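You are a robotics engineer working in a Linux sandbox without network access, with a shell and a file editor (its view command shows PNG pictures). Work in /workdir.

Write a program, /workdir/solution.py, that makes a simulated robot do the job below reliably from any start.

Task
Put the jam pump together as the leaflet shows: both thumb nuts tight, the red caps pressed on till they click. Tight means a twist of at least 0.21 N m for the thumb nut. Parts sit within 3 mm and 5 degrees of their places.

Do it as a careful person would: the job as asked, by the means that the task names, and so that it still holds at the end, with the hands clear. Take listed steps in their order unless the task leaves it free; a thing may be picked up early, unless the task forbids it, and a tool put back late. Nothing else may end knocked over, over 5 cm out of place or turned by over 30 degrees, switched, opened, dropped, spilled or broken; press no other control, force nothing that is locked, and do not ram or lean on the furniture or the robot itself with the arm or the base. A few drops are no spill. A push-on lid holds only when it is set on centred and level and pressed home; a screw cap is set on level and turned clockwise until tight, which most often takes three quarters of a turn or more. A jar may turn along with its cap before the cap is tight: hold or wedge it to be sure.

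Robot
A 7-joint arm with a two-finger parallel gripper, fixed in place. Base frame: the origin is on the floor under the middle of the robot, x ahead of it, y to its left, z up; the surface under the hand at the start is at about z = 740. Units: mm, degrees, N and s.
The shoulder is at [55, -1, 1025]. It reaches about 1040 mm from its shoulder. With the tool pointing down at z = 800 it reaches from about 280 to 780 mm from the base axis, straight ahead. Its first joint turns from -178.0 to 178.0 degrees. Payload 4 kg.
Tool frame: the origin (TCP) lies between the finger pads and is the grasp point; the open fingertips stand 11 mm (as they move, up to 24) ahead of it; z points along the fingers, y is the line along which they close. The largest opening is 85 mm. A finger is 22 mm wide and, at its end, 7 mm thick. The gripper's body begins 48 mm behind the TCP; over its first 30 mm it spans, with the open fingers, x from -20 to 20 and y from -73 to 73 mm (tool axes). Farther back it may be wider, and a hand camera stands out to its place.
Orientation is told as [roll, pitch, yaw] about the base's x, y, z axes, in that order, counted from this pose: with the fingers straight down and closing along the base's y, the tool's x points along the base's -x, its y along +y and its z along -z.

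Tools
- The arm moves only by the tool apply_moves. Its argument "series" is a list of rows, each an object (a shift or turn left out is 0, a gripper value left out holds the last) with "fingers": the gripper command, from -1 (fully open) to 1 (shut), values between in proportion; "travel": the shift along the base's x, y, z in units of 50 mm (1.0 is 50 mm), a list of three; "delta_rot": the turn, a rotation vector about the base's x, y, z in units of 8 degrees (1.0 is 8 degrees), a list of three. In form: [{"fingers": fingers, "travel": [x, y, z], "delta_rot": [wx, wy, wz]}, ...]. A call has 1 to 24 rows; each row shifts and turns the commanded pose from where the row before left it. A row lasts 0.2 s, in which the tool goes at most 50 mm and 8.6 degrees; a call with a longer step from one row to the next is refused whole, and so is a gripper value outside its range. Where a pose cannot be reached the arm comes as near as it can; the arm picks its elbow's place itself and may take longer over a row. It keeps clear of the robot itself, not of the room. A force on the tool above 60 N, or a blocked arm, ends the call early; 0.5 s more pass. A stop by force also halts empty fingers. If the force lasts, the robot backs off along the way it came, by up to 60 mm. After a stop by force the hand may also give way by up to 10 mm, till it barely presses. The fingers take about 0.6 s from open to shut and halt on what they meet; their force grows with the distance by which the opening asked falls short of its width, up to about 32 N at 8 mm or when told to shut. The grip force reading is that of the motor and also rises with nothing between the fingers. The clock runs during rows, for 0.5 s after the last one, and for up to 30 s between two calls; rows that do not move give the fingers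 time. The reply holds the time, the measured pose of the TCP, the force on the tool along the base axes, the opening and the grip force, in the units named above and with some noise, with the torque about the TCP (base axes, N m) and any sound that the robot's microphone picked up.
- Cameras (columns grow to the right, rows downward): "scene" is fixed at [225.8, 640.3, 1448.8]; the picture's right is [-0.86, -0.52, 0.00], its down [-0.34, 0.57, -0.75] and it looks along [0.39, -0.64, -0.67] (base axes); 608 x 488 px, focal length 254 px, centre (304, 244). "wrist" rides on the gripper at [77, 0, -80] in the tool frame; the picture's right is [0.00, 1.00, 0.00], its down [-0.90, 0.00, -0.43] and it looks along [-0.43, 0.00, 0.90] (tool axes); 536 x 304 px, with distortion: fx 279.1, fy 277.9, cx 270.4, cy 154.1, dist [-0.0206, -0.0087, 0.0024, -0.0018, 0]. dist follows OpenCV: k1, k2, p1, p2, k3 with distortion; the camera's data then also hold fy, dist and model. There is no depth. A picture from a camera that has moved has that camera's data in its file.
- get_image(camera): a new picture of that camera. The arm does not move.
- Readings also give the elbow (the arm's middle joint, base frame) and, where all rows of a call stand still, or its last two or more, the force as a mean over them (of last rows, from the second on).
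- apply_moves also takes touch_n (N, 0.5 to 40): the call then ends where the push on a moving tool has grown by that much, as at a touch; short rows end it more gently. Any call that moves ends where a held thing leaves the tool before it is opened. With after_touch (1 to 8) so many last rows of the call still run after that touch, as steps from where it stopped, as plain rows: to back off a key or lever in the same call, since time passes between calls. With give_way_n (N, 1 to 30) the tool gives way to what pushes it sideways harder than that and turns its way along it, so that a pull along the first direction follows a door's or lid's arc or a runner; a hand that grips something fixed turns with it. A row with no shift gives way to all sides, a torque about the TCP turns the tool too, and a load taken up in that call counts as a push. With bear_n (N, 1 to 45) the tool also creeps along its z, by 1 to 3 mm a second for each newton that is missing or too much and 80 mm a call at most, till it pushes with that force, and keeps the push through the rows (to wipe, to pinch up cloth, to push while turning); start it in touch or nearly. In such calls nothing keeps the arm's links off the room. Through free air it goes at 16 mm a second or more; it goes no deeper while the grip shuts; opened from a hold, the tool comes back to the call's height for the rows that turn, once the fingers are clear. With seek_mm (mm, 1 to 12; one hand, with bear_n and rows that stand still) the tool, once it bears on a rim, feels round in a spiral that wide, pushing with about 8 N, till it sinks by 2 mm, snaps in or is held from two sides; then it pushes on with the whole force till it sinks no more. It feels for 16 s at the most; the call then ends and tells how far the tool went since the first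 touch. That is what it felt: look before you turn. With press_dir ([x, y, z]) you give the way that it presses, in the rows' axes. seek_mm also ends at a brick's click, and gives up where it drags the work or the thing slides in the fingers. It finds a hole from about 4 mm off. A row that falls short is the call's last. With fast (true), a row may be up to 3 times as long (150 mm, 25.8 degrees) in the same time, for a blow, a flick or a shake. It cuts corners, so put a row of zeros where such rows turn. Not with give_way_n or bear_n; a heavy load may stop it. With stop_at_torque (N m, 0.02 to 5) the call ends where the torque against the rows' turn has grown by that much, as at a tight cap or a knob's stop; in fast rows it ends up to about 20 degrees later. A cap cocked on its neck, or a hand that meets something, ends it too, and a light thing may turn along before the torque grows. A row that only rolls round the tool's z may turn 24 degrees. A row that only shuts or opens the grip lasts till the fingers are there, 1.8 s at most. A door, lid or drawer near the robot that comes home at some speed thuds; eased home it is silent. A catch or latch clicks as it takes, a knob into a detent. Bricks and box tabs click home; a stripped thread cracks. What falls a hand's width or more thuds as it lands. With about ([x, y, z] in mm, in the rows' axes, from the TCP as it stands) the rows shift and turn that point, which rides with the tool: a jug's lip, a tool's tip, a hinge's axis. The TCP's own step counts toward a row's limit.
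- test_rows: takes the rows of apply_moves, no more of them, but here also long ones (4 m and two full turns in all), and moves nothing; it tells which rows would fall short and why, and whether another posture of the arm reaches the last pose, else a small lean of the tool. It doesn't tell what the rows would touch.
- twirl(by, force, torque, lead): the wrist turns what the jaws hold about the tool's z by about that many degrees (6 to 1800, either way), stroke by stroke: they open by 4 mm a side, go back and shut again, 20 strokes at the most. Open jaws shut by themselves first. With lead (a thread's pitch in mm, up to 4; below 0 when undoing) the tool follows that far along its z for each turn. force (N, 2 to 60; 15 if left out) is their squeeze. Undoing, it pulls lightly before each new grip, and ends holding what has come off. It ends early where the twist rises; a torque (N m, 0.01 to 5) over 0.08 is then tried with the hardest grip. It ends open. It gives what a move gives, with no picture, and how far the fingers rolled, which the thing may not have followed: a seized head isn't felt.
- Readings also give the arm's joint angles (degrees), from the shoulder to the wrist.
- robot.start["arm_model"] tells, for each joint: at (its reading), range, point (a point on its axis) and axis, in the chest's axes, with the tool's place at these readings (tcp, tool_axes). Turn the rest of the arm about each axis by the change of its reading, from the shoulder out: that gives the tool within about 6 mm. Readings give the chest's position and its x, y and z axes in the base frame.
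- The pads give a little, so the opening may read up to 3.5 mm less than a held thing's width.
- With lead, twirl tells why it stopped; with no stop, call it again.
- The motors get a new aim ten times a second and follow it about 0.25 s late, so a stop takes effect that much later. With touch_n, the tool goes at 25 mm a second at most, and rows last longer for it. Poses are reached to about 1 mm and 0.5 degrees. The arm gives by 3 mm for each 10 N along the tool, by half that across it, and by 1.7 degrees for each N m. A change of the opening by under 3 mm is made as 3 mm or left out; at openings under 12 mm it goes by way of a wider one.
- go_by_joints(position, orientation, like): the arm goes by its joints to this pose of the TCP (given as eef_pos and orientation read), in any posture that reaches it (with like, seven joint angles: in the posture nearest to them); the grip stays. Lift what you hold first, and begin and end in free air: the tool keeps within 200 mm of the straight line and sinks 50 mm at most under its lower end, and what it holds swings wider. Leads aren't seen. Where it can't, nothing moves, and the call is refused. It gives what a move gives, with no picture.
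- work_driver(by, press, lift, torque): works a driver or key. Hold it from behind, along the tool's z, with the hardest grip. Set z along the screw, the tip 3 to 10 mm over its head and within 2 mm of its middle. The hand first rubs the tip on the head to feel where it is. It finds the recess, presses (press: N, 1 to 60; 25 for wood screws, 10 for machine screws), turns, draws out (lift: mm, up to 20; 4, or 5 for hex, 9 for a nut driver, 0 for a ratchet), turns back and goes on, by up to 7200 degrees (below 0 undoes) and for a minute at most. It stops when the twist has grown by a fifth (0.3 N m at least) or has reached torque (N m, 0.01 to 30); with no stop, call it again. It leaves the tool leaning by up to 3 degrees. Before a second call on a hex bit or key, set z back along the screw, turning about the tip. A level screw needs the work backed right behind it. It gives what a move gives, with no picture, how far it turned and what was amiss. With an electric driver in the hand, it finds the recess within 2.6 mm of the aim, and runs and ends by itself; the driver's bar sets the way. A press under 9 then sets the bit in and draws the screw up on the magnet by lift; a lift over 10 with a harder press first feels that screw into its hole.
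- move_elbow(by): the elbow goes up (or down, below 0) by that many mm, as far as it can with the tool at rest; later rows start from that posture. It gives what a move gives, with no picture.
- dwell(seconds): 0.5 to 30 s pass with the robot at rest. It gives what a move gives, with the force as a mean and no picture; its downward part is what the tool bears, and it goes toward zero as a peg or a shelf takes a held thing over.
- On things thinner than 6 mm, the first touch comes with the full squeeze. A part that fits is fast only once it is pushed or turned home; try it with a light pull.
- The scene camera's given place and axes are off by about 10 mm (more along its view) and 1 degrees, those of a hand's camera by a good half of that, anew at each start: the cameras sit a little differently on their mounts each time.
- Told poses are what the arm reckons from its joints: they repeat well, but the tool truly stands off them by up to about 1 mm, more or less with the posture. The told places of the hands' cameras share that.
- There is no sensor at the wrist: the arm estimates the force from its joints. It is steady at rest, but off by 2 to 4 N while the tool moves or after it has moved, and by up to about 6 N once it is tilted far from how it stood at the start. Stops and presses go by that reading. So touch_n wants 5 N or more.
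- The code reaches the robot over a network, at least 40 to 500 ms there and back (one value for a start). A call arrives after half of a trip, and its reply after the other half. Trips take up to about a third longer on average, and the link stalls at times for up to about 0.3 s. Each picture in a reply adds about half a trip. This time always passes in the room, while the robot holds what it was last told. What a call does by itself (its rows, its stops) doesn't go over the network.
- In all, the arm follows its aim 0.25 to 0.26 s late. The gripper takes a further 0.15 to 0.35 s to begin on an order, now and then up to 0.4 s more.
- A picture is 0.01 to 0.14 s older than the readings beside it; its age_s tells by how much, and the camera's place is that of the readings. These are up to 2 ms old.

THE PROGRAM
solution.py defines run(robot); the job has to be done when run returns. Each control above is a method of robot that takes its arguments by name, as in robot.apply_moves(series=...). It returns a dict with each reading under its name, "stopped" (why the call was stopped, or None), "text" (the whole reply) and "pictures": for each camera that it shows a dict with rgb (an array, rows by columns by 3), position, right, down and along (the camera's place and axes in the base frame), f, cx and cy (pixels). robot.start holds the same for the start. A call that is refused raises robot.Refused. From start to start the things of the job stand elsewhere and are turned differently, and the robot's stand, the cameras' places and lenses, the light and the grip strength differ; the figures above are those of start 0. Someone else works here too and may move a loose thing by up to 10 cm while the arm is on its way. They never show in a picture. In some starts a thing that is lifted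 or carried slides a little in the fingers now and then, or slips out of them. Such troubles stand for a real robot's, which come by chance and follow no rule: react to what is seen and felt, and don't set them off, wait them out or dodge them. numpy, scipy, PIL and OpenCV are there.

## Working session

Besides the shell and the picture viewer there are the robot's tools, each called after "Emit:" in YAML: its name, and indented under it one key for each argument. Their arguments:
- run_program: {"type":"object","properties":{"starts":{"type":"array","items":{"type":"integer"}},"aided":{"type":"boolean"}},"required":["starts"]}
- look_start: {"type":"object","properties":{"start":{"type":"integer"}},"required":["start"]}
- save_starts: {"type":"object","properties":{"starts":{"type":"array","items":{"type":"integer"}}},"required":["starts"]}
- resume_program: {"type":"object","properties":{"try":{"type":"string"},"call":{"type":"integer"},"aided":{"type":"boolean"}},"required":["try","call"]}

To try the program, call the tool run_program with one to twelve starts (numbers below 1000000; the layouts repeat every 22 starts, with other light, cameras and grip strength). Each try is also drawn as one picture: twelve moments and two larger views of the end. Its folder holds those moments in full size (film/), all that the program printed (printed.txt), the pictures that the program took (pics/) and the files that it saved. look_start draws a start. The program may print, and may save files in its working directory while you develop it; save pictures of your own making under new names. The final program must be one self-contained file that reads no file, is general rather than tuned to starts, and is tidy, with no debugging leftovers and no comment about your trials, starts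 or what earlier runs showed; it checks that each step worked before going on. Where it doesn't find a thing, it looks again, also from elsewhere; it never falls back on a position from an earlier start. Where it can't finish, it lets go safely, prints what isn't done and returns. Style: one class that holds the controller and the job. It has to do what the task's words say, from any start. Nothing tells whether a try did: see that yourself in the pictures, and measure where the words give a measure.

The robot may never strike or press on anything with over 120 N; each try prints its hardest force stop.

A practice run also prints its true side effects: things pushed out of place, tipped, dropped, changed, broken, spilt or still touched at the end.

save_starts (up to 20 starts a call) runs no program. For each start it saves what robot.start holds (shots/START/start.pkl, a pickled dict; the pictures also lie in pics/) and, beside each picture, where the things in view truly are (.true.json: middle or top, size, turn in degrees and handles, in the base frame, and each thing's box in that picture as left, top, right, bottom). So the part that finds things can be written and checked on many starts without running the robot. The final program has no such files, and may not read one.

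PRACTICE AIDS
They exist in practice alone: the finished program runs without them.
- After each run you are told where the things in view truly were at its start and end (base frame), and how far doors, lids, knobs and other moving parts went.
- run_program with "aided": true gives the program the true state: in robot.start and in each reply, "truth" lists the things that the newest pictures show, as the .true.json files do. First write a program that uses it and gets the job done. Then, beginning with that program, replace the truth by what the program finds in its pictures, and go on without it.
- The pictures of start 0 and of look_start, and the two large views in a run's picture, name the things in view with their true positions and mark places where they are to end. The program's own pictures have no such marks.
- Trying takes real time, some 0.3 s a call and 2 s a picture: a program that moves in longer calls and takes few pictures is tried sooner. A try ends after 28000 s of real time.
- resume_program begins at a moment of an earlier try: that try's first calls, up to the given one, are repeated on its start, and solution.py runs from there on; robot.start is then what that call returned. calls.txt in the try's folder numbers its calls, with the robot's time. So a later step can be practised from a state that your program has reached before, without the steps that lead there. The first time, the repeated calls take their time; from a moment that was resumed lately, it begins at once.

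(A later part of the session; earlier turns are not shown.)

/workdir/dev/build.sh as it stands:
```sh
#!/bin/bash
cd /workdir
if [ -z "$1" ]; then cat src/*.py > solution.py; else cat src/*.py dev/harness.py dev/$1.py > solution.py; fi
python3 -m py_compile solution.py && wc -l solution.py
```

```bash
cd /workdir && cat src/40_motion.py src/50_survey.py
```

```text
class JamPumpJob:
    """The controller and the job. A RuntimeError stands for a step that did not work."""

    def __init__(self, robot):
        self.robot = robot
        self.note(robot.start)
        self.aim = self.tool.copy()
        self.opening = WIDEST
        model = robot.start["arm_model"]
        points = np.array(model["point"]) + robot.start["chest position"]
        self.shoulder = np.r_[points[0, :2], points[1, 2]]
        self.upper_arm, self.forearm = norm(points[3] - points[1]), norm(points[5] - points[3])
        self.hand_length = norm(self.tool[:3, 3] - points[5])
        self.told_mount = inv(self.tool) @ camera_pose(robot.start["pictures"]["wrist"])
        self.mount = self.told_mount.copy()
        self.table = 740.0
        self.balance = None
        self.things = []
        self.held = None
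        self.clicked = False
        self.station = self.body = self.rack = None

    # ------------------------------------------------------------ the robot

    def note(self, reply):
        self.reply = reply
        R = Rotation.from_euler("xyz", reply["orientation"], degrees=True).as_matrix() @ FINGERS_DOWN
        self.tool = pose(reply["eef_pos"], R)
        self.gap = reply["finger_gap"]
        self.force = np.array(reply.get("mean force", reply["force"]), float)

    def command(self, control, **arguments):
        try:
            reply = getattr(self.robot, control)(**arguments)
        except self.robot.Refused as refusal:
            raise RuntimeError(f"{control} was refused: {refusal}") from refusal
        if "eef_pos" in reply:
            self.note(reply)
        self.clicked |= any(sound in str(reply.get("heard")) for sound in ("snap", "click"))
        return reply

    def follow(self, poses, rest=0, **options):
        """Runs through the poses, one a row, then rests for some rows. Tells whether it got to the end."""
        poses = list(poses)
        poses += [poses[-1] if poses else self.aim] * rest
        fingers = float(np.clip(1 - 2 * self.opening / WIDEST, -1, 1))
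        for first in range(0, len(poses), 24):
            rows, last = [], self.aim
            for T in poses[first:first + 24]:
                rows.append({"fingers": fingers, "travel": ((T[:3, 3] - last[:3, 3]) / 50).round(6).tolist(),
                             "delta_rot": (rotvec(T[:3, :3] @ last[:3, :3].T) / 8).round(6).tolist()})
                last = T
            reply = self.command("apply_moves", series=rows, **options)
            ended = bool(reply["stopped"]) or "out of reach" in reply["text"]
            if ended and "on the row's line" in reply["text"]:
                way = unit(last[:3, 3] - self.aim[:3, 3])
                self.aim = shifted(self.aim, way * (way @ (self.tool[:3, 3] - self.aim[:3, 3])))
            else:
                self.aim = self.tool.copy() if ended else last
            if self.held and ("left the tool" in reply["text"] or self.gap < width_of(self.held.kind) - 5):
                self.held.T, self.held.lost = self.tool @ self.held.grip, True
                self.held = None
                raise RuntimeError("the part slipped out of the fingers")
            if ended:
                return False
        return True

    def move(self, goal, mm=45.0, rest=0, **options):
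        return self.follow(between(self.aim, goal, mm, 8.0), rest, **options)

    def set_opening(self, opening):
        self.opening = opening
        self.follow([], rest=1)

    def settle(self, goal, point=(0, 0, 0), mm=0.5, degrees=2.0):
        """Goes to the goal in free air and corrects the aim until a point that rides with the tool is there."""
        self.move(goal)
        for _ in range(3):
            miss = to_world(goal, point) - to_world(self.tool, point)
            twist = rotvec(goal[:3, :3] @ self.tool[:3, :3].T)
            if norm(miss) > 5 or norm(miss * (1, 1, 0.6)) < mm and abs(twist[2]) < degrees and norm(twist) < 0.9:
                return
            twist = 0.7 * np.radians(twist * (1 if norm(twist[:2]) > 0.5 else Z))
            self.move(nudged(self.aim, np.r_[0.7 * miss - np.cross(twist, self.tool[:3, :3] @ point), twist]))

    def advance(self, shift, push=8.0, mm=10.0):
        """Goes on by a shift for as long as a light push gets anywhere. Gives the part of the way that is left."""
        way, goal, end = unit(shift), shifted(self.aim, shift), self.tool[:3, 3] + shift
        for _ in range(6):
            before = self.tool[:3, 3]
            if self.move(goal, mm, touch_n=push) or way @ (self.tool[:3, 3] - before) < 1:
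                break
        return way @ (end - self.tool[:3, 3])

    def back_off(self, mm=40.0):
        self.move(self.aim @ pose(-Z * mm), mm=20)

    # ------------------------------------------------------------ reach and room

    def posture(self, poses):
        """Joint angles, elbow and wrist for tool poses (n, 4, 4), with the elbow straight up."""
        R = poses[:, :3, :3]
        wrist = poses[:, :3, 3] - R[:, :, 2] * self.hand_length
        arm, a, b = wrist - self.shoulder, self.upper_arm, self.forearm
        q1 = np.arctan2(arm[:, 1], arm[:, 0])
        q4 = np.arccos(np.clip(((arm ** 2).sum(1) - a * a - b * b) / (2 * a * b), -1, 1))
        q2 = np.arctan2(norm(arm[:, :2], axis=1), arm[:, 2]) - np.arctan2(b * np.sin(q4), a + b * np.cos(q4))
        M = Rotation.from_euler("ZY", np.c_[q1, q2 + q4]).inv().as_matrix() @ R * (-1, -1, 1)
        joints = np.c_[q1, q2, 0 * q1, q4, -np.arctan2(M[:, 1, 2], M[:, 0, 2]),
                       np.arccos(np.clip(M[:, 2, 2], -1, 1)), -np.arctan2(M[:, 2, 1], -M[:, 2, 0])]
        bent_back = np.abs(joints[:, 4]) > 1.8
        joints[bent_back, 4:] = np.radians(wrap(np.degrees(joints[bent_back, 4:]) * (1, -1, 1) + (180, 0, 180)))
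        elbow = self.shoulder + a * np.c_[np.sin(q2) * np.cos(q1), np.sin(q2) * np.sin(q1), np.cos(q2)]
        return np.degrees(joints), elbow, wrist

    def reachable(self, poses):
        q = self.posture(np.array(poses))[0]
        in_range = ((q > (-165, -60, -1, 14, -105, -55, -164)) & (q < (165, 120, 1, 142, 105, 113, 164))).all(1)
        roll = q[:, 6] + q[:, 4] * np.cos(np.radians(q[:, 5]))
        return in_range & (np.abs(roll) < 164) & ((q[:, 5] > -12) | (np.abs(q[:, 4]) < 35))

    def clearance(self, centres, radii=0.0, ignore=(), table=True):
        """The room around spheres in the base frame, counted up to 60 mm."""
        room = np.minimum(centres[..., 2] - self.table - radii, 60) if table else np.full(centres.shape[:-1], 60.0)
        radii = np.broadcast_to(radii, room.shape)
        for thing in self.things:
            if thing is self.held or any(thing is other for other in ignore):
                continue
            near = norm(centres - thing.T[:3, 3], axis=-1) - radii < thing.radius + 60
            near &= centres[..., 2] - radii < top_of(thing) + 60
            if near.any():
                distance = distance_to(thing.shape, to_local(thing.T, centres[near])) - radii[near]
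                room[near] = np.minimum(room[near], distance)
        return room

    def hand_room(self, poses, gap, ignore=(), table=True):
        """The least room around hand and forearm at each pose. All but the fingers keep 5 mm more."""
        poses, spheres = np.array(poses), hand_spheres(gap)
        centres = spheres[:, :3] @ poses[:, :3, :3].transpose(0, 2, 1) + poses[:, None, :3, 3]
        _, elbow, wrist = self.posture(poses)
        forearm = wrist[:, None] + np.array([0.2, 0.4, 0.7])[:, None] * (elbow - wrist)[:, None]
        radii = np.r_[spheres[:, 3] + 5 * (spheres[:, 3] > 15), 58, 58, 58]
        return self.clearance(np.concatenate([centres, forearm], 1), radii, ignore, table).min(1)

    def part_room(self, thing, poses, ignore=(), table=True):
        """The least room around a part at each of its poses."""
        poses = np.array(poses)
        points = hull_of(thing.kind) @ poses[:, :3, :3].transpose(0, 2, 1) + poses[:, None, :3, 3]
        return self.clearance(points, 0.0, (thing, *ignore), table).min(1)

    def swing(self, start, goal):
        """Poses from start to goal round the shoulder, with the wrist rolling the way that its range allows."""
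        def split(T):
            arm = T[:3, 3] - self.shoulder
            local = turn(Z, -heading(arm)) @ T[:3, :3]
            lean = turn_between(-Z, local[:, 2])
            joint = self.posture(T[None])[0][0, 6]
            roll = joint + wrap(heading((lean.T @ local)[:, 0]) - joint)
            return np.r_[heading(arm), norm(arm[:2]), T[2, 3], roll, rotvec(lean)]

        def join(s):
            R = Rotation.from_rotvec(s[4:], degrees=True).as_matrix() @ turn(Z, s[3] + 180) @ FINGERS_DOWN
            return pose(np.r_[self.shoulder[:2], s[2]] + turn(Z, s[0]) @ X * s[1], turn(Z, s[0]) @ R)

        a, b = split(start), split(goal)
        rough = [join(a + (b - a) * k) for k in np.linspace(0, 1, 7)]
        pace = max(max(norm(B[:3, 3] - A[:3, 3]) / 47, norm(rotvec(B[:3, :3] @ A[:3, :3].T)) / 8.1)
                   for A, B in zip(rough, rough[1:]))
        n = max(1, int(np.ceil(6 * pace)))
        return [join(a + (b - a) * (i + 1) / n) for i in range(n)]

    def raised(self, T, height):
        """The pose lifted to at least this height, and drawn in as far as the arm's length then asks."""
        T = shifted(T, Z * max(0.0, height - T[2, 3]))
        arm = T[:3, 3] - T[:3, 2] * self.hand_length - self.shoulder
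        span = np.sqrt(max((self.upper_arm + self.forearm - 5) ** 2 - arm[2] ** 2, 0))
        return shifted(T, -unit(arm * (1, 1, 0)) * max(0.0, norm(arm[:2]) - span))

    def travel(self, goal):
        """Goes to the goal through free air: up as far as needed, across and down."""
        def room_at(poses):
            room = self.hand_room(poses, max(self.gap, self.opening))
            if self.held:
                room = np.minimum(room, self.part_room(self.held, np.array(poses) @ self.held.grip))
            return room

        if norm(self.tool[:3, 3] - self.aim[:3, 3]) > 1.5 or norm(rotvec(self.tool[:3, :3] @ self.aim[:3, :3].T)) > 1:
            self.aim = self.tool.copy()
        wanted = min(18.0, room_at([self.aim, goal]).min() - 1)
        best, most = None, -np.inf
        low = min(self.aim[2, 3], goal[2, 3])
        if not self.held and norm(goal[:2, 3] - self.aim[:2, 3]) > 150:
            low = max(low, self.table + 115)
        for height in np.arange(low, max(low, self.table + 400) + 1, 25):
            up, over = self.raised(self.aim, height), self.raised(goal, height)
            across = self.swing(up, over)
            path = [*between(self.aim, up, 45, 8), up] if up[2, 3] > self.aim[2, 3] else []
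            path += across + ([over] if over[2, 3] > goal[2, 3] else []) + between(over, goal, 45, 8)
            fine = [T for A, B in zip([self.aim] + path, path) for T in between(A, B, 16, 4.5)]
            from_ends = [min(norm(T[:2, 3] - E[:2, 3]) for E in (self.aim, goal)) for T in fine]
            spare = (room_at(fine) - np.minimum(wanted + 0.4 * np.array(from_ends), 22)).min()
            if spare > most:
                best, most = path, spare
            if spare >= 0:
                break
        if most < -14:
            raise RuntimeError("there is no free way for the hand")
        path = [T for A, B in zip([self.aim] + best, best) for T in between(A, B, 49.5, 8.5)]
        if not self.follow(path):
            raise RuntimeError(f"the arm stopped on its way: {self.reply['stopped'] or 'out of reach'}")

    def straighten_arm(self):
        """Brings elbow and wrist back to the posture that the planning expects, if they have drifted from it."""
        joints, elbow, _ = self.posture(self.tool[None])
        if norm(elbow[0] - self.reply["elbow"]) > 130 or abs(joints[0, 4] - self.reply["joint angles"][4]) > 90:
            bearing = heading(self.body.T[:3, 3] - self.shoulder)
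            goal = pose(np.r_[self.shoulder[:2], self.table + 340] + turn(Z, bearing) @ X * 470,
                        turn(Z, bearing) @ turn(Y, -15) @ turn(Z, 180) @ FINGERS_DOWN)
            self.move(self.raised(self.aim, self.table + 260))
            self.go_by_joints(goal)

    def go_by_joints(self, goal):
        angles = Rotation.from_matrix(goal[:3, :3] @ FINGERS_DOWN).as_euler("xyz", degrees=True)
        self.command("go_by_joints", position=goal[:3, 3].tolist(), orientation=angles.tolist(),
                     like=self.posture(goal[None])[0][0].tolist())
        self.aim = goal if norm(self.tool[:3, 3] - goal[:3, 3]) < 2 else self.tool.copy()

    def effort(self, poses):
        """About how many seconds it takes to get to each pose."""
        now = self.posture(self.aim[None])[0]
        return (np.abs(self.posture(np.array(poses))[0] - now) / (25, 25, 25, 40, 40, 40, 40)).max(1)

    def pointing_down_at(self, point, gap, ignore=()):
        """The upright tool pose that has its fingertips at a point and most room around the hand."""
        poses = np.array([pose(point + Z * fingertip(gap), turn(Z, a) @ FINGERS_DOWN) for a in range(0, 360, 10)])
        room = self.hand_room(poses @ pose(-Z * 12), max(gap, self.opening), ignore)
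        costs = self.effort(poses) + np.abs(self.posture(poses)[0][:, 6]) / 60 - np.minimum(room, 12)
        return poses[np.argmin(costs + 100 * ~self.reachable(poses))]

    def viewpoint(self, target, distance, side=0.0, lean=0.0):
        """A tool pose that shows the target from about this distance, side (a heading) and lean from above."""
        poses, costs = [], []
        wish = turn(Z, side) @ turn(Y, lean) @ Z
        inward = unit((self.shoulder - target) * (1, 1, 0))
        for pull, scale, inset in product((0, 0.2, 0.45, 0.8), (1, 1.25, 1.6), (10, 21)):
            back = unit(wish + pull * (inward + 0.5 * Z))
            base = turn_between(-Z, -back) @ FINGERS_DOWN @ turn(Y, inset)
            for R in Rotation.from_rotvec(np.outer(np.arange(0, 360, 15), back), degrees=True).as_matrix() @ base:
                poses.append(pose(target + back * distance * scale - R @ self.mount[:3, 3], R))
                costs.append(12 * pull + 8 * (scale - 1) + 0.3 * (inset < 15) + 4 * (1 + R[2, 2]))
        poses = np.array(poses)
        costs = costs + 0.6 * self.effort(poses) + np.abs(self.posture(poses)[0][:, 6]) / 200
        usable = self.reachable(poses)
        poses = poses[usable][np.argsort(costs[usable])]
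        for first in range(0, len(poses), 24):
            free = self.hand_room(poses[first:first + 24], max(self.gap, self.opening)) > 18
            if free.any():
                return poses[first + free.argmax()]
        raise RuntimeError("a place cannot be looked at")

    # ------------------------------------------------------------ looking

    def look(self):
        """Takes a picture with the hand camera."""
        picture = self.command("get_image", camera="wrist")["pictures"]["wrist"]
        self.tool = pose(self.tool[:3, 3], camera_pose(picture)[:3, :3] @ self.told_mount[:3, :3].T)
        view = new_view(picture, self.tool @ self.mount)
        self.balance = table_balance(view.rgb) if self.balance is None else self.balance
        view.rgb *= self.balance
        view.fingers = new_thing("fingers", self.tool.copy(), finger_shape(self.gap))
        return view

    def look_at(self, target, distance, side=0.0, lean=0.0):
        self.travel(self.viewpoint(np.asarray(target, float), distance, side, lean))
        return self.look()

    def find_station(self):
        """Finds the blue seat plate; its frame, with y away from the robot, tells where the kit is."""
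        picture = self.robot.start["pictures"]["scene"]
        scene = new_view(picture, camera_pose(picture))
        scene.rgb *= table_balance(scene.rgb)
        blue = sorted(patches(scene, colour_mask(scene, "blue"), self.table + 24, 5), key=lambda p: -p.area)
        arms = [p.middle - self.shoulder for p in blue if 30 < p.width < 110 and p.length < 300]
        hints = [heading(arm) for arm in arms if 350 < norm(arm[:2]) < 850][:1]
        for bearing in hints + [heading(self.tool[:3, 3] - self.shoulder), 0, -45, -90, 45, 90]:
            R = turn(Z, bearing) @ turn(Y, -30) @ turn(Z, 180) @ FINGERS_DOWN
            self.go_by_joints(pose(np.r_[self.shoulder[:2], self.table + 360] + turn(Z, bearing) @ X * 480, R))
            self.set_opening(0)
            self.balance = None
            view = self.look()
            for patch in patches(view, colour_mask(view, "blue"), self.table + 24):
                if 210 < patch.length < 250 and 42 < patch.width < 70:
                    R = turn(Z, patch.heading)
                    R = R if R[:, 1] @ (patch.middle - self.shoulder) > 0 else turn(Z, 180) @ R
                    self.station = pose(np.r_[patch.middle[:2], self.table], R)
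                    return view
        raise RuntimeError("the pump kit was not found")

    def calibrate(self, things, views, reaches, height_spread=2.0):
        """Fits the camera's mount, the table's height and the places of things on it to the pictures."""
        spread = np.r_[6, 6, 6, np.radians((0.7, 0.7, 0.7)), height_spread, np.tile((20, 20, 0.2), len(things))]
        for reach in reaches:
            stiffness, pull = np.diag(spread ** -2.0), np.zeros(len(spread))
            for view, (i, thing) in product(views, enumerate(things)):
                points, offsets, weights, gains = match_edges(view, thing, self.things, reach)
                J, own = np.zeros((len(points), len(spread))), gains @ view.T[:3, :3]
                J[:, :7] = np.c_[-own, -np.cross(to_local(view.T, points), own), gains[:, 2]]
                J[:, 7 + 3 * i:10 + 3 * i] = np.c_[gains[:, :2], np.cross(points - thing.T[:3, 3], gains)[:, 2]]
                stiffness, pull = stiffness + J.T @ (J * weights[:, None]), pull + J.T @ (weights * offsets)
            step = np.linalg.solve(stiffness, pull)
            self.mount, self.table = self.mount @ nudged(np.eye(4), step[:6]), self.table + step[6]
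            for thing, (x, y, spin) in zip(things, step[7:].reshape(-1, 3)):
                thing.T = nudged(thing.T, np.array([x, y, step[6], 0, 0, spin]))
            for view in views:
                view.T = view.fingers.T @ self.mount

    def find_fixture(self, kind, views, near, reach, R=np.eye(3)):
        """Finds a thing that stands on the table about in line with the kit, within reach of a place in it."""
        evidences = [evidence(view, kind, self.things, self.table) for view in views]
        shifts, found = grid(reach, 5), []
        for spin in np.arange(-21, 22, 3):
            thing = new_thing(kind, self.station @ pose((*near, 0), turn(Z, spin) @ R))
            quality = support(thing, evidences, shifts, sharp=False)
            thing.T, thing.quality = shifted(thing.T, shifts[quality.argmax()]), quality.max()
            found.append(thing)
        thing = max(found, key=lambda t: t.quality)
        fit(thing, views, self.things, ON_LEVEL)
        self.things.append(thing)
        return thing

    def read_kit(self, views):
        seat = new_thing("seat plate", self.station @ pose(Z * 14))
        self.things = [seat]
        self.calibrate([seat], views, (9, 7, 5, 4, 3, 2))
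        self.station = pose(np.r_[seat.T[:2, 3], self.table], seat.T[:3, :3])
        self.body = self.find_fixture("body", views[::2], (0, -100), 90)
        self.station = self.body.T @ pose(Y * 100)
        self.rack = self.find_fixture("rack", views[::2], (-250, -60), 130)
        self.calibrate([seat, self.rack, self.body], views, (3, 2, 1.5, 1.5))
        self.station = self.body.T @ pose(Y * 100)
        self.find_fixture("mat", views[:4], (250, -60), 130)
        self.find_fixture("rest", views[::2], (0, 45), 90)
        leaflet = self.find_fixture("leaflet", views, (0, 155), 110, turn(X, 64))
        self.things[-1:] = [new_thing("leaflet stand", leaflet.T), new_thing("next station", self.station)]

    def overview(self):
        """Pictures of the whole station from above."""
        self.opening, views = 0, []
        for across, away, tilt in OVERVIEWS:
            R = self.station[:3, :3] @ turn(Z, 90) @ turn(Y, -tilt) @ turn(Z, 180) @ FINGERS_DOWN
            self.travel(self.raised(pose(to_world(self.station, (across, away, 400)) - R @ self.mount[:3, 3], R), 0))
            views.append(self.look())
        return views

    def feel_height(self, views):
        """Touches the top of the pump body and calibrates the camera again with the height that was felt."""
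        top = to_world(self.body.T, (25, 0, 46))
        above = self.pointing_down_at(top + Z * 7, 0)
        self.travel(above)
        if self.move(shifted(above, -Z * 15), mm=2, touch_n=5):
            raise RuntimeError("the pump body is not where it was seen")
        error = self.tool[2, 3] - fingertip(0) - top[2]
        self.back_off()
        if abs(error) < 4:
            self.table += error
            for thing in self.things:
                thing.T = shifted(thing.T, Z * error)
            self.calibrate([*self.of_kind("seat plate"), self.rack, self.body], views, (3, 2, 1.5, 1.5), 1e-3)
            self.station = self.body.T @ pose(Y * 100)

    def survey(self):
        """Finds the kit, calibrates the camera on it and finds the loose parts."""
        views = [self.find_station()]
        self.things = [new_thing("leaflet", self.station @ pose(Y * 150, turn(X, 50))),
                       new_thing("kit", self.station, [box(1000, 600, 0, 140)])]
        views += self.overview()
        for across, side, lean in ((-80, 180, 25), (0, 90, 15), (30, 0, 25)):
            target = to_world(self.station, (across, -30, 30))
            views.append(self.look_at(target, 295, heading(self.station[:3, 0]) + side, lean))
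        self.read_kit(views)
        self.feel_height(views)
        self.find_parts(views)

    def relief(self, known):
        """A function that gives the height of the known things, or of the table, under shifted points."""
        top = SimpleNamespace(T=self.station @ pose(Z * 1e5, FINGERS_DOWN), f=np.full(2, 5e4),
                              c=np.array([320, 260]), size=np.array([640, 520]))
        rays, depth, _ = render(top, known, self.table)
        heights = top.T[2, 3] + rays[..., 2] * depth

        def under(points, shifts):
            cells = [np.round(project(top, at)).astype(int) @ (1, top.size[0]) for at in (points, points[0] + shifts)]
            return heights.take(cells[0] - cells[0][0] + cells[1][:, None], mode="clip")
        return under

    def search(self, kind, views, wanted, known, near=None, reach=None):
        """Looks in the pictures for parts of a kind, everywhere or near a place. Gives the best ones first."""
        evidences = [evidence(view, kind, known, self.table) for view in views]
        under, span = self.relief(known), new_thing(kind, None).span
        if near is None:
            cues = np.vstack([e.cues for e in evidences])
            cues = cues[(np.abs(to_local(self.station, cues) - (0, -90, 0)) < (470, 340, 200)).all(1)]
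            places = crowds(cues, 0.45 * span + 6, 6 + 2 * wanted if kind in COLOURS else int(4000 / span))
        else:
            places = [near]
        reach, found = reach or 0.35 * span + 14, []
        for stage, turns in enumerate(attitudes(kind)):
            pool = [g for place in places for g in guesses(kind, turns, place, reach, evidences, under)]
            floors = (self.table, self.table + BOARD) if stage < 2 else ()
            for _ in range(wanted + 2 if near is None else 1):
                if pool:
                    first = max(pool, key=lambda g: g.quality)
                    group = sorted((g for g in pool if overlap(g, first)), key=lambda g: -g.quality)
                    pool = [g for g in pool if not overlap(g, first)]
                    found += [part for guess in group[:4] for part in refined(guess, evidences, known, floors)]
            found.sort(key=lambda part: -part.quality)
            found = [part for i, part in enumerate(found) if not any(overlap(part, other) for other in found[:i])]
            clear = [part for part in found if part.quality > CLEARLY[kind] + 0.1]
            if near is None and len(clear) >= wanted:
                break
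            if near is None and stage == 1:
                places = [p for p in places if all(norm((p - middle_of(part))[:2]) > 0.7 * span for part in clear)][:6]
        return found

    def of_kind(self, kind):
        return [thing for thing in self.things if thing.kind == kind]

    def all_but(self, part):
        return [thing for thing in self.things if thing is not part]

    def find_parts(self, views):
        self.things += [new_thing("piston", self.rack.T @ pose((x, CUP_ROW, BOARD))) for x in CUPS]
        on_rest = to_world(self.of_kind("rest")[0].T, (0, 44, 19))
        self.things += self.search("clamp plate", views, 1, self.things, on_rest, 20)[:1]
        for kind, count in (("yoke bar", 1), ("check valve", 3), ("rod cap", 3), ("thumb nut", 2), ("cylinder", 3)):
            for part in self.search(kind, views, count, self.things)[:count + 3]:
                if len(self.of_kind(kind)) < count and part.quality > 0:
                    self.things.append(part)
                    if part.quality < CLEARLY[kind] + 0.12 and not self.inspect(part):
                        self.things.pop()

    def look_closely(self, part, count=2):
        """Pictures of a part from sides that are far apart and from which little hides it."""
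        place = middle_of(part)
        points = to_world(part.T, hull_of(part.kind))
        sides = heading(self.shoulder - place) + np.arange(0, 360, 30)
        eyes = [place + turn(Z, side) @ turn(Y, 28) @ Z * 200 for side in sides]
        merit = np.array([unhidden(eye, points, self.all_but(part)).mean() for eye in eyes])
        merit -= np.abs(np.abs(wrap(sides - sides[0])) - 60) / 600
        views = []
        for _ in range(count):
            apart = np.abs(wrap(sides - heading((self.tool @ self.mount)[:3, 3] - place)))
            best = np.argmax(merit + np.minimum(apart, 110) / 150 if len(views) == count - 1 else merit - apart / 1500)
            views.append(self.look_at(place, 150 + 0.55 * part.span, sides[best], 28))
        return views

    def inspect(self, part):
        """Looks at a part from close by and fits it anew. Tells whether it is there."""
        views, others = self.look_closely(part), self.all_but(part)
        evidences = [evidence(view, part.kind, others, self.table) for view in views]
        found = self.search(part.kind, views, 1, others, middle_of(part), 22)
        found += refined(part, evidences, others, (bottom_of(part),) if part.level else ())
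        best = max(found, key=lambda candidate: candidate.quality)
        part.quality = best.quality
        if best.quality > CLEARLY[part.kind]:
            part.T, part.level = best.T, best.level
        return best.quality > CLEARLY[part.kind]

    def wider_looks(self, place):
        """Sets of pictures that show ever more: round a place, the whole station, and all of it from lower down."""
        self.opening = 0
        inward = heading(self.shoulder - place)
        yield [self.look_at(np.r_[place[:2], self.table + 20], 330, inward + side, 20) for side in (-90, 0, 90)]
        yield self.overview()
        spots = [(u, v, 20) for v, way in ((-250, 1), (-90, -1), (70, 1)) for u in range(-300 * way, 301 * way, 150 * way)]
        yield [self.look_at(to_world(self.station, spot), 270, inward + 120 * i, 12) for i, spot in enumerate(spots)]

    def locate(self, kind):
        """A loose part of this kind, just seen from close by. Where one has gone, it is searched for."""
        loose = [part for part in self.of_kind(kind) if not part.fitted]
        place = middle_of(self.body)
        if loose:
            part = min(loose, key=lambda p: norm(middle_of(p) - self.tool[:3, 3]) + 300 * max(p.tries - 1, 0) * (not p.lost))
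            if not part.lost and self.inspect(part):
                return part
            self.things, place = self.all_but(part), middle_of(part)
        for views in self.wider_looks(place):
            for part in self.search(kind, views, 1, self.things)[:3]:
                self.things.append(part)
                if part.quality > 0 and self.inspect(part):
                    return part
                self.things.pop()
        raise LookupError(f"no {kind} can be found")
```

```bash
cd /workdir && cat src/30_image.py dev/harness.py dev/ev.sh dev/sel.sh dev/hist.py dev/off.py dev/ed.py
```

```text
# ---------------------------------------------------------------- things and pictures

def new_thing(kind, T, shape=None):
    """A solid at the pose T. While it is held, grip is its pose in the tool frame."""
    shape = shape or SHAPES[kind]
    height = max(p.z1 for p in shape)
    return SimpleNamespace(kind=kind, T=T, shape=shape, height=height, radius=bounding_radius(shape),
                           span=np.hypot(height, 2 * max(p.hx for p in shape)), quality=0.0, level=True,
                           fitted=False, lost=False, tries=0, grip=None)


def middle_of(thing):
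    return to_world(thing.T, Z * thing.height / 2)


def bottom_of(part):
    return to_world(part.T, hull_of(part.kind))[:, 2].min()


def top_of(thing):
    return thing.T[2, 3] + max(thing.T[2, 2], 0) * thing.height + norm(thing.T[2, :2]) * thing.radius


def camera_pose(picture):
    axes = np.column_stack([picture["right"], picture["down"], picture["along"]])
    return pose(picture["position"], Rotation.from_matrix(axes).as_matrix())


def new_view(picture, T):
    """A picture freed of its distortion, with the camera's pose T."""
    f, c = np.array([picture["f"], picture.get("fy", picture["f"])]), np.array([picture["cx"], picture["cy"]])
    rgb = np.asarray(picture["rgb"], np.float32)
    if "dist" in picture:
        K = np.array([[f[0], 0, c[0]], [0, f[1], c[1]], [0, 0, 1]])
        maps = cv2.initUndistortRectifyMap(K, np.array(picture["dist"]), None, K, rgb.shape[1::-1], cv2.CV_32FC1)
        rgb = np.clip(cv2.remap(rgb, *maps, cv2.INTER_CUBIC, borderMode=cv2.BORDER_REPLICATE), 0, 255)
    return SimpleNamespace(rgb=rgb, T=T, f=f, c=c, size=np.array(rgb.shape[1::-1]), fingers=None, cache={})


def project(view, points):
    q = to_local(view.T, points)
    return q[..., :2] / np.maximum(q[..., 2:], 1.0) * view.f + view.c


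def rays_of(view, pixels):
    flat = (np.asarray(pixels, float) - view.c) / view.f
    return unit(np.concatenate([flat, np.ones(flat.shape[:-1] + (1,))], -1) @ view.T[:3, :3].T)


def on_level(view, pixels, z):
    """Where the rays through pixels meet the level z."""
    rays, eye = rays_of(view, pixels), view.T[:3, 3]
    return eye + rays * (z - eye[2]) / np.minimum(rays[..., 2:], -0.05)


def colour_mask(view, colour):
    """Where a picture that is balanced on the table has this colour."""
    if colour not in view.cache:
        rgb = cv2.GaussianBlur(view.rgb, (0, 0), 0.7) + 4
        chroma = -np.diff(np.log(rgb), axis=2)
        if colour == "black":
            mask = (rgb.mean(2) < 0.5 * np.percentile(rgb, 65)) & (norm(chroma, axis=2) < 0.27)
        else:
            hue, spread = HUES[colour]
            mask = (np.abs(wrap(heading(chroma) - hue)) < spread) & (norm(chroma, axis=2) > 0.24)
        view.cache[colour] = mask.astype(np.uint8)
    return view.cache[colour]


def table_balance(rgb):
    """Gains that turn the table, which fills most of the picture, into a middle grey."""
    pixels = np.asarray(rgb, np.float32).reshape(-1, 3)
    low, high = np.percentile(pixels.sum(1), (45, 90))
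    return 150 / np.maximum(np.median(pixels[(pixels.sum(1) >= low) & (pixels.sum(1) <= high)], 0), 1)


def patches(view, mask, z, least=12):
    """For each patch of a mask, seen as lying on the level z: its middle, length, width, heading and area."""
    found = []
    for contour in cv2.findContours(mask, cv2.RETR_EXTERNAL, cv2.CHAIN_APPROX_NONE)[0]:
        if cv2.contourArea(contour) >= least:
            flat = on_level(view, contour[:, 0], z)[:, :2].astype(np.float32)
            middle, (a, b), way = cv2.minAreaRect(flat)
            found.append(SimpleNamespace(middle=np.r_[middle, z], length=max(a, b), width=min(a, b),
                                         heading=way + 90 * (b > a), area=cv2.contourArea(flat)))
    return found


def grown(image, pixels):
    return cv2.dilate(image, cv2.getStructuringElement(cv2.MORPH_ELLIPSE, (2 * pixels + 1,) * 2))


def thin_edges(view):
    """The picture's edges, one pixel wide, as cosine and sine of twice the angle of their normals."""
    if "edges" not in view.cache:
        tone = np.log(cv2.GaussianBlur(view.rgb, (0, 0), 0.8) + 25)
        gx, gy = cv2.Scharr(tone, -1, 1, 0) / 32, cv2.Scharr(tone, -1, 0, 1) / 32
        doubled = np.dstack([(gx * gx - gy * gy).sum(2), 2 * (gx * gy).sum(2)])
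        strength, way = np.sqrt(norm(doubled, axis=2)), np.radians(heading(doubled)) / 2
        rows, columns = np.indices(strength.shape, np.float32)
        beside = [cv2.remap(strength, columns + s * np.cos(way), rows + s * np.sin(way), cv2.INTER_LINEAR)
                  for s in (-1, 1, -3, 3)]
        relief = strength - np.minimum(beside[2], beside[3]) - np.median(strength)
        weight = np.clip((relief - 0.006) / 0.025, 0, 1) * (strength >= np.maximum(beside[0], beside[1]))
        view.cache["edges"] = (unit(doubled) * weight[..., None]).astype(np.float32)
    return view.cache["edges"]


def spread_edges(edges, blur):
    field = cv2.GaussianBlur(edges, (0, 0), blur) * np.float32(2.7 * blur)
    return field / np.maximum(norm(field, axis=2, keepdims=True), 1)


def render(view, things, table):
    """For each pixel: its ray, how far it gets, and the index of the thing that it meets (-1: the table)."""
    eye, rays = view.T[:3, 3], rays_of(view, np.dstack(np.meshgrid(*map(np.arange, view.size))))
    depth = (table - eye[2]) / np.minimum(rays[..., 2], -0.05)
    owner = np.full(depth.shape, -1)
    for index, thing in enumerate(things):
        for p in thing.shape:
            corners = product((p.x - p.hx, p.x + p.hx), (p.y - (p.hy or p.hx), p.y + (p.hy or p.hx)), (p.z0, p.z1))
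            pixels = project(view, to_world(thing.T, list(corners)))
            (left, top), (right, bottom) = np.clip([pixels.min(0), pixels.max(0) + 2], 0, view.size).astype(int)
            window = np.s_[top:bottom, left:right]
            hit = cast([p], to_local(thing.T, eye), rays[window].reshape(-1, 3) @ thing.T[:3, :3])
            hit = hit.reshape(depth[window].shape)
            owner[window][hit < depth[window]] = index
            depth[window] = np.minimum(depth[window], hit)
    return rays, depth, owner


def own_edges(view, thing, step):
    """The edges that a thing does not hide itself: points, pixels, outward normals in the picture and kinds."""
    eye = to_local(thing.T, view.T[:3, 3])
    edges = outline(thing.shape, eye, step)
    sight = edges[:, :3] - eye
    edges = edges[cast(thing.shape, eye, unit(sight)) > norm(sight, axis=1) - 0.8]
    points = to_world(thing.T, edges[:, :3])
    pixels = project(view, points)
    along, outward = (project(view, points + 0.1 * edges[:, k:k + 3] @ thing.T[:3, :3].T) - pixels for k in (3, 6))
    normals = unit(along)[:, ::-1] * (1, -1)
    normals[(normals * outward).sum(1) < 0] *= -1
    return points, pixels, normals, edges[:, 9].astype(int)


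def unhidden(eye, points, things):
    """Which points none of the things hides from the eye."""
    rays, distance, seen = unit(points - eye), norm(points - eye, axis=1), np.ones(len(points), bool)
    for thing in things:
        near = seen & (norm(np.cross(thing.T[:3, 3] - eye, rays), axis=1) < thing.radius)
        if near.any():
            seen[near] = cast(thing.shape, to_local(thing.T, eye), rays[near] @ thing.T[:3, :3]) > distance[near] - 3
    return seen


def in_sight(view, points, others):
    """Which points lie in the picture, hidden neither by the fingers nor by other things."""
    pixels = project(view, points)
    return ((pixels > 4) & (pixels < view.size - 5)).all(1) & unhidden(view.T[:3, 3], points, (view.fingers, *others))


def match_edges(view, thing, others, reach):
    """Looks, up to reach pixels to both sides of each visible edge of a thing, for the edge in the picture.

    Gives the points, their offsets and weights, and by how many pixels a shift of a point moves its edge.
    """
    step = 3 * norm(view.T[:3, 3] - middle_of(thing)) / view.f[0]
    edges = own_edges(view, thing, step)
    seen = in_sight(view, edges[0], [other for other in others if other is not thing])
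    points, pixels, normals, kinds = (column[seen] for column in edges)
    if not seen.any():
        return points, np.zeros(0), np.zeros(0), points
    across = np.arange(-reach - 1.5, reach + 1.6, 0.5)
    lines = (pixels[:, None] + across[:, None] * normals[:, None]).astype(np.float32)
    along = (normals[:, None, ::-1] * (1, -1)).astype(np.float32)
    profile = sum(cv2.remap(view.rgb, lines + s * along, None, cv2.INTER_CUBIC, borderMode=cv2.BORDER_REPLICATE)
                  for s in (-1, 0, 1)) / 3
    rise, across = profile[:, 4:] - profile[:, :-4], across[3:-3]
    slope = norm(rise, axis=2)
    if thing.kind == "cylinder":
        slope[(rise.sum(2) > 0) & np.isin(kinds, (RIM, MOUTH))[:, None]] = 0  # its end is a bright ring
    peaks = slope[:, 1:-1] * (slope[:, 1:-1] >= slope[:, 2:]) * (slope[:, 1:-1] > slope[:, :-2])
    best = (np.sqrt(peaks) * np.exp(-0.5 * (across / reach) ** 2)).argmax(1)
    before, peak, after = (slope[np.arange(len(best)), best + k] for k in range(3))
    weights = np.clip((peak - 8) / 30, 0, 1) * (peaks.max(1) > 0) * EDGE_WEIGHTS[kinds]
    offsets = (across[best] + 0.25 * (before - after) / np.minimum(before - 2 * peak + after, -1e-3)) * (weights > 0)
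    q, scaled = to_local(view.T, points), normals * view.f
    gains = np.c_[scaled, -(scaled * q[:, :2]).sum(1) / q[:, 2]] / q[:, 2:] @ view.T[:3, :3].T
    return points, offsets, weights / (1 + (offsets / (0.35 * reach)) ** 2), gains


def freedom(shifts=(), turns=()):
    """Ways in which a fit may move a thing: vectors as long as the likely shift (mm) or turn (degrees)."""
    return np.array([np.r_[s, 0, 0, 0] for s in shifts] + [np.r_[0, 0, 0, np.radians(t)] for t in turns]).T


ON_LEVEL = freedom((20 * X, 20 * Y), (10 * Z,))
FREE = freedom(20 * np.eye(3), 20 * np.eye(3))


def fit(thing, views, others, ways, reaches=(4, 2.5, 1.5, 1.5), pivot=None):
    """Moves a thing, in the given ways about a pivot, until its edges lie on those in the pictures."""
    frame = pose(middle_of(thing) if pivot is None else pivot)
    start, amounts = inv(frame) @ thing.T, np.zeros(ways.shape[1])
    for reach in reaches:
        centre = frame[:3, 3] + (ways @ amounts)[:3]
        stiffness, pull = np.eye(len(amounts)), -amounts
        for view in views:
            points, offsets, weights, gains = match_edges(view, thing, others, reach)
            J = np.c_[gains, np.cross(points - centre, gains)] @ ways
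            stiffness, pull = stiffness + J.T @ (J * weights[:, None]), pull + J.T @ (weights * offsets)
        amounts = amounts + np.linalg.solve(stiffness, pull)
        thing.T = nudged(frame, ways @ amounts) @ start


def evidence(view, kind, known, table):
    """What a picture says about where a thing of this kind may be, once the known things are taken out."""
    rays, depth, owner = render(view, [*known, view.fingers], table)
    eye = view.T[:3, 3]
    explained = np.isin(owner, [len(known)] + [i for i, t in enumerate(known) if t.kind in (kind, *OFF_LIMITS)])
    explained = explained.astype(np.uint8)
    coloured = colour_mask(view, COLOURS[kind]) * (1 - grown(explained, 2)) if kind in COLOURS else None
    for thing in known if coloured is None else ():
        points, pixels, _, _ = own_edges(view, thing, 1.5 * norm(eye - middle_of(thing)) / view.f[0])
        columns, rows = np.clip(np.round(pixels), 0, view.size - 1).astype(int).T
        seen = grown(depth, 1)[rows, columns] > norm(points - eye, axis=1) - 4
        explained[rows[seen], columns[seen]] = 1
    likely = np.ones_like(explained) if coloured is None else grown(coloured, 3)
    edges = thin_edges(view) * (likely * (1 - 0.8 * grown(explained, 1)))[..., None].astype(np.float32)
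    cue = norm(edges, axis=2) > 0.7 if coloured is None else grown(1 - coloured, 2) == 0
    depth[[0, -1]], depth[:, [0, -1]] = 0, 0
    cue &= depth > 0
    return SimpleNamespace(view=view, depth=depth, doubt=0.6 - 0.35 * likely, cues=eye + rays[cue] * depth[cue, None],
                           rough=spread_edges(edges, 2.0), sharp=spread_edges(edges, 0.9))


def support(thing, evidences, shifts=np.zeros((1, 3)), sharp=True):
    """For each shift of a thing: how well the pictures bear out its edges; clutter gives about 0."""
    step = max(thing.radius / (25 if sharp else 12), 2 if sharp else 3)
    score, shown = np.zeros((2, len(shifts)))
    for e in evidences:
        points, _, normals, kinds = own_edges(e.view, thing, step)
        q = to_local(e.view.T, points).astype(np.float32) + (shifts @ e.view.T[:3, :3]).astype(np.float32)[:, None]
        columns, rows = (np.clip(q[..., k] / np.maximum(q[..., 2], 1) * e.view.f[k] + e.view.c[k] + 0.5,
                                 0, e.view.size[k] - 1).astype(int) for k in (0, 1))
        seen = e.depth[rows, columns] > np.sqrt(np.einsum("ijk,ijk->ij", q, q)) - 5
        doubled = np.c_[normals[:, 0] ** 2 - normals[:, 1] ** 2, 2 * normals[:, 0] * normals[:, 1]]
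        agreement = np.einsum("ijk,jk->ij", (e.sharp if sharp else e.rough)[rows, columns], doubled)
        score += ((agreement - e.doubt[rows, columns]) * seen) @ EDGE_WEIGHTS[kinds] * step / (3.5 * thing.span)
        shown += seen.mean(1)
    return (score - 0.08) / (shown + 0.4)


def is_round(thing):
    return thing.shape[0].hy is None


def attitudes(kind):
    """The ways in which a part can stand, lie and lean, as three lists."""
    def around(tilts, step, span=360, axis=Y):
        return [turn(Z, way) @ turn(axis, tilt) for tilt in tilts for way in np.arange(0, span, step)]

    if SHAPES[kind][0].hy is not None:
        step = 360 / SHAPES[kind][0].hx
        return around([0], step, 180), around([90], step, 180, X), around((5, 11, 20), step)
    if kind == "cylinder":
        return around([0], 360), around([90], 10, 180), around((14, 30, 45, 60, 75), 15)
    if kind == "piston":
        return around([0], 360), around([96], 8), around((8, 18, 30, 45, 60, 80, 110), 10)
    return around([0], 360), around([180], 360) + around([90], 20), around((22, 45, 68, 112, 135, 158), 30)


def crowds(points, radius, most):
    """The middles of the groups of points that cover most ground."""
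    points = points[np.unique(np.round(points[:, :2] / 3), axis=0, return_index=True)[1]]
    middles = []
    while len(points) and len(middles) < most:
        counts = KDTree(points[:, :2]).query_ball_point(points[::3, :2], 0.8 * radius, return_length=True)
        if counts.max() < 5:
            break
        near = norm(points[:, :2] - points[3 * counts.argmax(), :2], axis=1) < radius
        middles.append(points[near].mean(0))
        points = points[~near]
    return middles


def overlap(part, other):
    """Whether two fits of the same kind are so close that they must be one part."""
    return distance_to(part.shape, to_local(part.T, np.r_[middle_of(other)[:2], middle_of(part)[2]])) < 6


def nearest(evidences, place, reach=20):
    """The few pictures that show a place best."""
    showing = [e for e in evidences if in_sight(e.view, place + grid(reach, 0.7 * reach), []).mean() > 0.4]
    return sorted(showing, key=lambda e: norm(e.view.T[:3, 3] - place))[:4]


def guesses(kind, turns, place, reach, evidences, under):
    """For each turn: where, within reach of a place, a part that rests on the relief is borne out best."""
    evidences = nearest(evidences, place, reach)
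    shifts = grid(reach, norm(evidences[0].view.T[:3, 3] - place) / 90) if evidences else None
    for R in turns if evidences else ():
        part = new_thing(kind, pose(R=R))
        part.T[:3, 3] = place - middle_of(part)
        hull = to_world(part.T, hull_of(kind))
        hull = hull[hull[:, 2] < place[2] + part.height / 4]
        hull -= 2.5 * unit((hull - place) * (1, 1, 0))
        resting = shifts + (under(hull, shifts) - hull[:, 2]).max(1, keepdims=True) * Z
        quality = support(part, evidences, resting, sharp=False)
        part.T, part.quality = shifted(part.T, resting[quality.argmax()]), quality.max()
        yield part


def refined(guess, evidences, known, floors):
    """A guess fitted freely, and fitted as resting level on each floor, which gets the benefit of the doubt."""
    evidences = nearest(evidences, middle_of(guess))
    bottom = bottom_of(guess)
    lifts = {0} | {round(floor - bottom, 1) for floor in floors if abs(floor - bottom) < 10} if floors else set()
    for lift in (None, *lifts):
        part = new_thing(guess.kind, shifted(guess.T, Z * (lift or 0)))
        part.level = lift is not None
        fit(part, [e.view for e in evidences], known, ON_LEVEL if part.level else FREE)
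        part.quality = support(part, evidences)[0] + 0.06 * part.level
        yield part


# ======== dev harness
import pickle, time, signal, os, traceback
np.set_printoptions(suppress=True, precision=2, linewidth=200)
import copyreg; copyreg.pickle(Prism, lambda p:(tuple,(tuple(p),)))
class Watchdog(BaseException): pass
class Dev(JamPumpJob):
    MAXCALLS=1500; MAXSIM=2200; MAXREAL=2400; VERB=False
    def __init__(s,robot):
        s.ncall=0; s.npic=0; s.t0=time.time(); s.sim0=robot.start['t']; s.treal={}
        s.logf=open('log.txt','w')
        super().__init__(robot)
        pickle.dump(robot.start,open('start.pkl','wb'))
    def log(s,*a):
        print(f'[{s.ncall} {s.reply["t"]:.0f}s p{s.npic}]',*a,file=s.logf,flush=True)
    def command(s,control,**k):
        s.ncall+=1
        if s.ncall>s.MAXCALLS or s.reply['t']-s.sim0>s.MAXSIM or time.time()-s.t0>s.MAXREAL: raise Watchdog()
        t=time.time(); r=super().command(control,**k); s.treal[control]=s.treal.get(control,0)+time.time()-t
        if control=='get_image':
            P=r['pictures'][k['camera']]
            pickle.dump(dict(P,p=s.tool[:3,3].copy(),R=s.tool[:3,:3].copy(),gap=s.gap,truth=r.get('truth'),call=s.ncall,reply={a:b for a,b in s.reply.items() if a not in('pictures','truth')},
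               state={a:b for a,b in vars(s).items() if a in('things','held','station','body','rack','mount','told_mount','table','balance','aim','opening')}),open(f'p{s.npic:03d}.pkl','wb')); s.npic+=1
            s.log('  . pic')
        else:
            ex={a:b for a,b in r.items() if a not in('t','eef_pos','orientation','force','ft_torque','finger_gap','gripper_force','stopped','text','pictures','truth','elbow','chest position','chest axes','arm_model','joint angles','mean force',"joints allow a turn about the tool's z of")}
            s.log('  .',control[:5],len(k.get('series',[])),{a:b for a,b in k.items() if a not in('series','position','orientation','like')} or '',r['eef_pos'],r['orientation'],'F',s.force,'T',r['ft_torque'],'gap',r['finger_gap'],r['gripper_force'],'q3',r['joint angles'][2],'q7',r['joint angles'][6],str(ex).replace("the force on the tool changed by as much as was asked; the commanded pose now lies on the row's line, as far along as the tool got",'TOUCH') if ex else '')
        return r
def alarm(*a): raise Watchdog()
def run(robot):
    job=Job(robot)
    try:
        signal.signal(signal.SIGALRM,alarm); signal.alarm(job.MAXREAL+30)
    except Exception as e: print('no alarm',e)
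    try: job.run()
    except Watchdog: print('WATCHDOG')
    except Exception: job.log(traceback.format_exc()); print(traceback.format_exc()[-150:])
    print('real',round(time.time()-job.t0),'cpu',round(time.process_time()),'pics',job.npic,{a:round(b) for a,b in job.treal.items()},time.strftime('%H:%M:%S',time.gmtime(job.t0)))
#!/bin/bash
# ev.sh run [pattern]
grep -v '\]   \. \|\]   T \|  search' /workdir/runs/$1/log.txt | grep -E "${2:-.}" | sed 's/  */ /g; s/\[ /[/g' | cut -c1-${3:-150}
#!/bin/bash
# sel.sh run from to
awk -v a=$2 -v b=$3 '/^\[/{n=substr($1,2)+0} {if(n>=a&&n<=b) print}' /workdir/runs/$1/log.txt | grep -v ' pic$' | sed "s/q3.*q7 [-0-9.]*//; s/'stops so far[^N]*N',\? \?//; s/{}//" | cut -c1-${4:-260}; echo
import pickle,sys,glob,numpy as np
seen=set()
for i,f in enumerate(sorted(glob.glob(f'/workdir/runs/{sys.argv[1]}/p[0-9]*.pkl'))):
    d=pickle.load(open(f,'rb'))
    for t in d['truth'] or []:
        k=(t['name'],tuple(t['centre']),t['tilt'])
        if k not in seen:
            seen.add(k)
            if (i>0 or len(sys.argv)>2) and (len(sys.argv)<3 or any(a in t['name'] for a in sys.argv[2:])): print(f[-8:-4],d['call'],t['name'],t['centre'],t['yaw'],t['tilt'],t['size'] if len(sys.argv)>2 else '',{a:b for a,b in t.items() if a not in('name','centre','yaw','tilt','size','foot_top_z')} or '')
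# offline helpers: load saved pictures into a job without robot
import glob,pickle,sys,time,re
exec(''.join(open(f).read() for f in sorted(glob.glob('/workdir/src/*.py'))))
np.set_printoptions(suppress=True,precision=2,linewidth=200)
class NoRobot:
    class Refused(Exception): pass
def rundir(n): return glob.glob(f'/workdir/runs/00[89]_start{n}')[0] if isinstance(n,int) else '/workdir/runs/'+n
def job_for(n):
    r=NoRobot(); r.start=pickle.load(open(rundir(n)+'/start.pkl','rb')); j=JamPumpJob(r); j.dir=rundir(n); return j
def getview(j,i,state=False):
    d=pickle.load(open(f'{j.dir}/p{i:03d}.pkl','rb'))
    if state:
        for k,v in d['state'].items(): setattr(j,k,v)
        for t in j.things: t.shape=[Prism(*p) for p in t.shape]; vars(t).update({**vars(new_thing("mat",None)),**vars(t)})
    j.robot.get_image=lambda camera:dict(pictures=dict(wrist=d)); j.note(d['reply']); v=j.look(); v.truth=d['truth']; return v
def overlay(v,things,sc=2,step=3,col=(255,0,255),crop=None):
    im=cv2.resize(np.clip(v.rgb,0,255).astype(np.uint8)[:,:,::-1],None,fx=sc,fy=sc,interpolation=cv2.INTER_CUBIC).copy()
    for th in things:
        P,px,_,_=own_edges(v,th,step*norm(v.T[:3,3]-middle_of(th))/280)
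        for p in px[in_sight(v,P,[o for o in things if o is not th])]: cv2.circle(im,tuple(int(round(x)) for x in (p+.5)*sc-.5),1 if sc>1.9 else 0,col,-1)
    if crop is not None:
        c=(project(v,crop[0])*sc).astype(int); im=cv2.getRectSubPix(im,(crop[1],crop[1]),(float(c[0]),float(c[1])))
    return im
def mont(ims,cols,out='/tmp/a.png'):
    ims=list(ims)
    while len(ims)%cols: ims.append(ims[0]*0)
    cv2.imwrite(out,np.vstack([np.hstack(ims[i:i+cols]) for i in range(0,len(ims),cols)]))
def label(im,t): cv2.putText(im,str(t),(3,14),0,0.5,(0,255,255),1); return im
TRUE={}
for l in open('/workdir/dev/list.txt'):
    if l.startswith('=='): cur=TRUE.setdefault(int(l.split()[1]),[])
    else:
        m=re.match(r'\s+([a-z ]+) (\[.*?\]) (\[.*?\]) (\S+) (\S+)',l)
        if m: cur.append((m[1],np.array(eval(m[2])),float(m[4]),float(m[5])))
def kit(n):
    j=job_for(n)
    for k,v in pickle.load(open('/tmp/kit.pkl','rb'))[n].items(): setattr(j,k,v)
    for t in j.things: t.shape=[Prism(*p) for p in t.shape]; vars(t).update({**vars(new_thing("mat",None)),**vars(t)})
    return j,[getview(j,i) for i in range(9)]
TRUE=pickle.load(open('/workdir/dev/true.pkl','rb'))
def others(j,V):
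    j.things+=j.search('clamp plate',V,1,list(j.things),to_world([t for t in j.things if t.kind=='rest'][0].T,(0,44,19)),20)[:1]
    j.things+=[new_thing('piston',j.rack.T@pose((x,66,6))) for x in CUPS]
    for kind,cnt in (('yoke bar',1),('check valve',3),('rod cap',3),('thumb nut',2)): j.things+=j.search(kind,V,cnt,list(j.things))[:cnt]
def full(n):
    j,V=kit(n); j.things=pickle.load(open(f'/tmp/things{n}.pkl','rb'))
    for t in j.things: t.shape=[Prism(*p) for p in t.shape]; vars(t).update({**vars(new_thing("mat",None)),**vars(t)})
    j.body=j.of_kind('body')[0]; return j,V
def fences(j):
    L=j.of_kind('leaflet')
    if L: j.things=[t for t in j.things if t.kind not in('leaflet','next station')]+[new_thing("leaflet stand", L[0].T), new_thing("next station", j.station)]
def events(run,pat):
    for l in open(rundir(run)+'/log.txt'):
        m=re.match(r'\[\d+ \d+s p(\d+)\] '+pat+r'.*?\[(.*?)\]',l)
        if m: yield int(m[1]),np.array(m[2].split(),float),l
def sub(f,a,b,n=1):
    f='/workdir/src/'+f if '/' not in f else f
    s=open(f).read(); assert s.count(a)>=1,(f,a); assert n==0 or s.count(a)==n,(f,a,s.count(a)); open(f,'w').write(s.replace(a,b))
def redef(f,name,new):
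    import re
    f='/workdir/src/'+f; s=open(f).read(); m=re.search(r'^( *)def '+name+r'\(',s,re.M); ind=m[1]
    e=re.search(r'\n\n+(?= {0,%d}\S)'%len(ind),s[m.start():]); end=m.start()+e.start() if e else len(s.rstrip('\n'))
    if new.strip(): s=s[:m.start()]+new.strip('\n')+s[end:]
    else: s=s[:m.start()]+s[end:].lstrip('\n')
    open(f,'w').write(s)
```

```bash
cd /workdir && dev/build.sh j_full && du -sh runs && df -h /workdir | tail -1
```

```text
1587 solution.py
894M	runs
/dev/vda        252G  2.4G   79G   3% /
```

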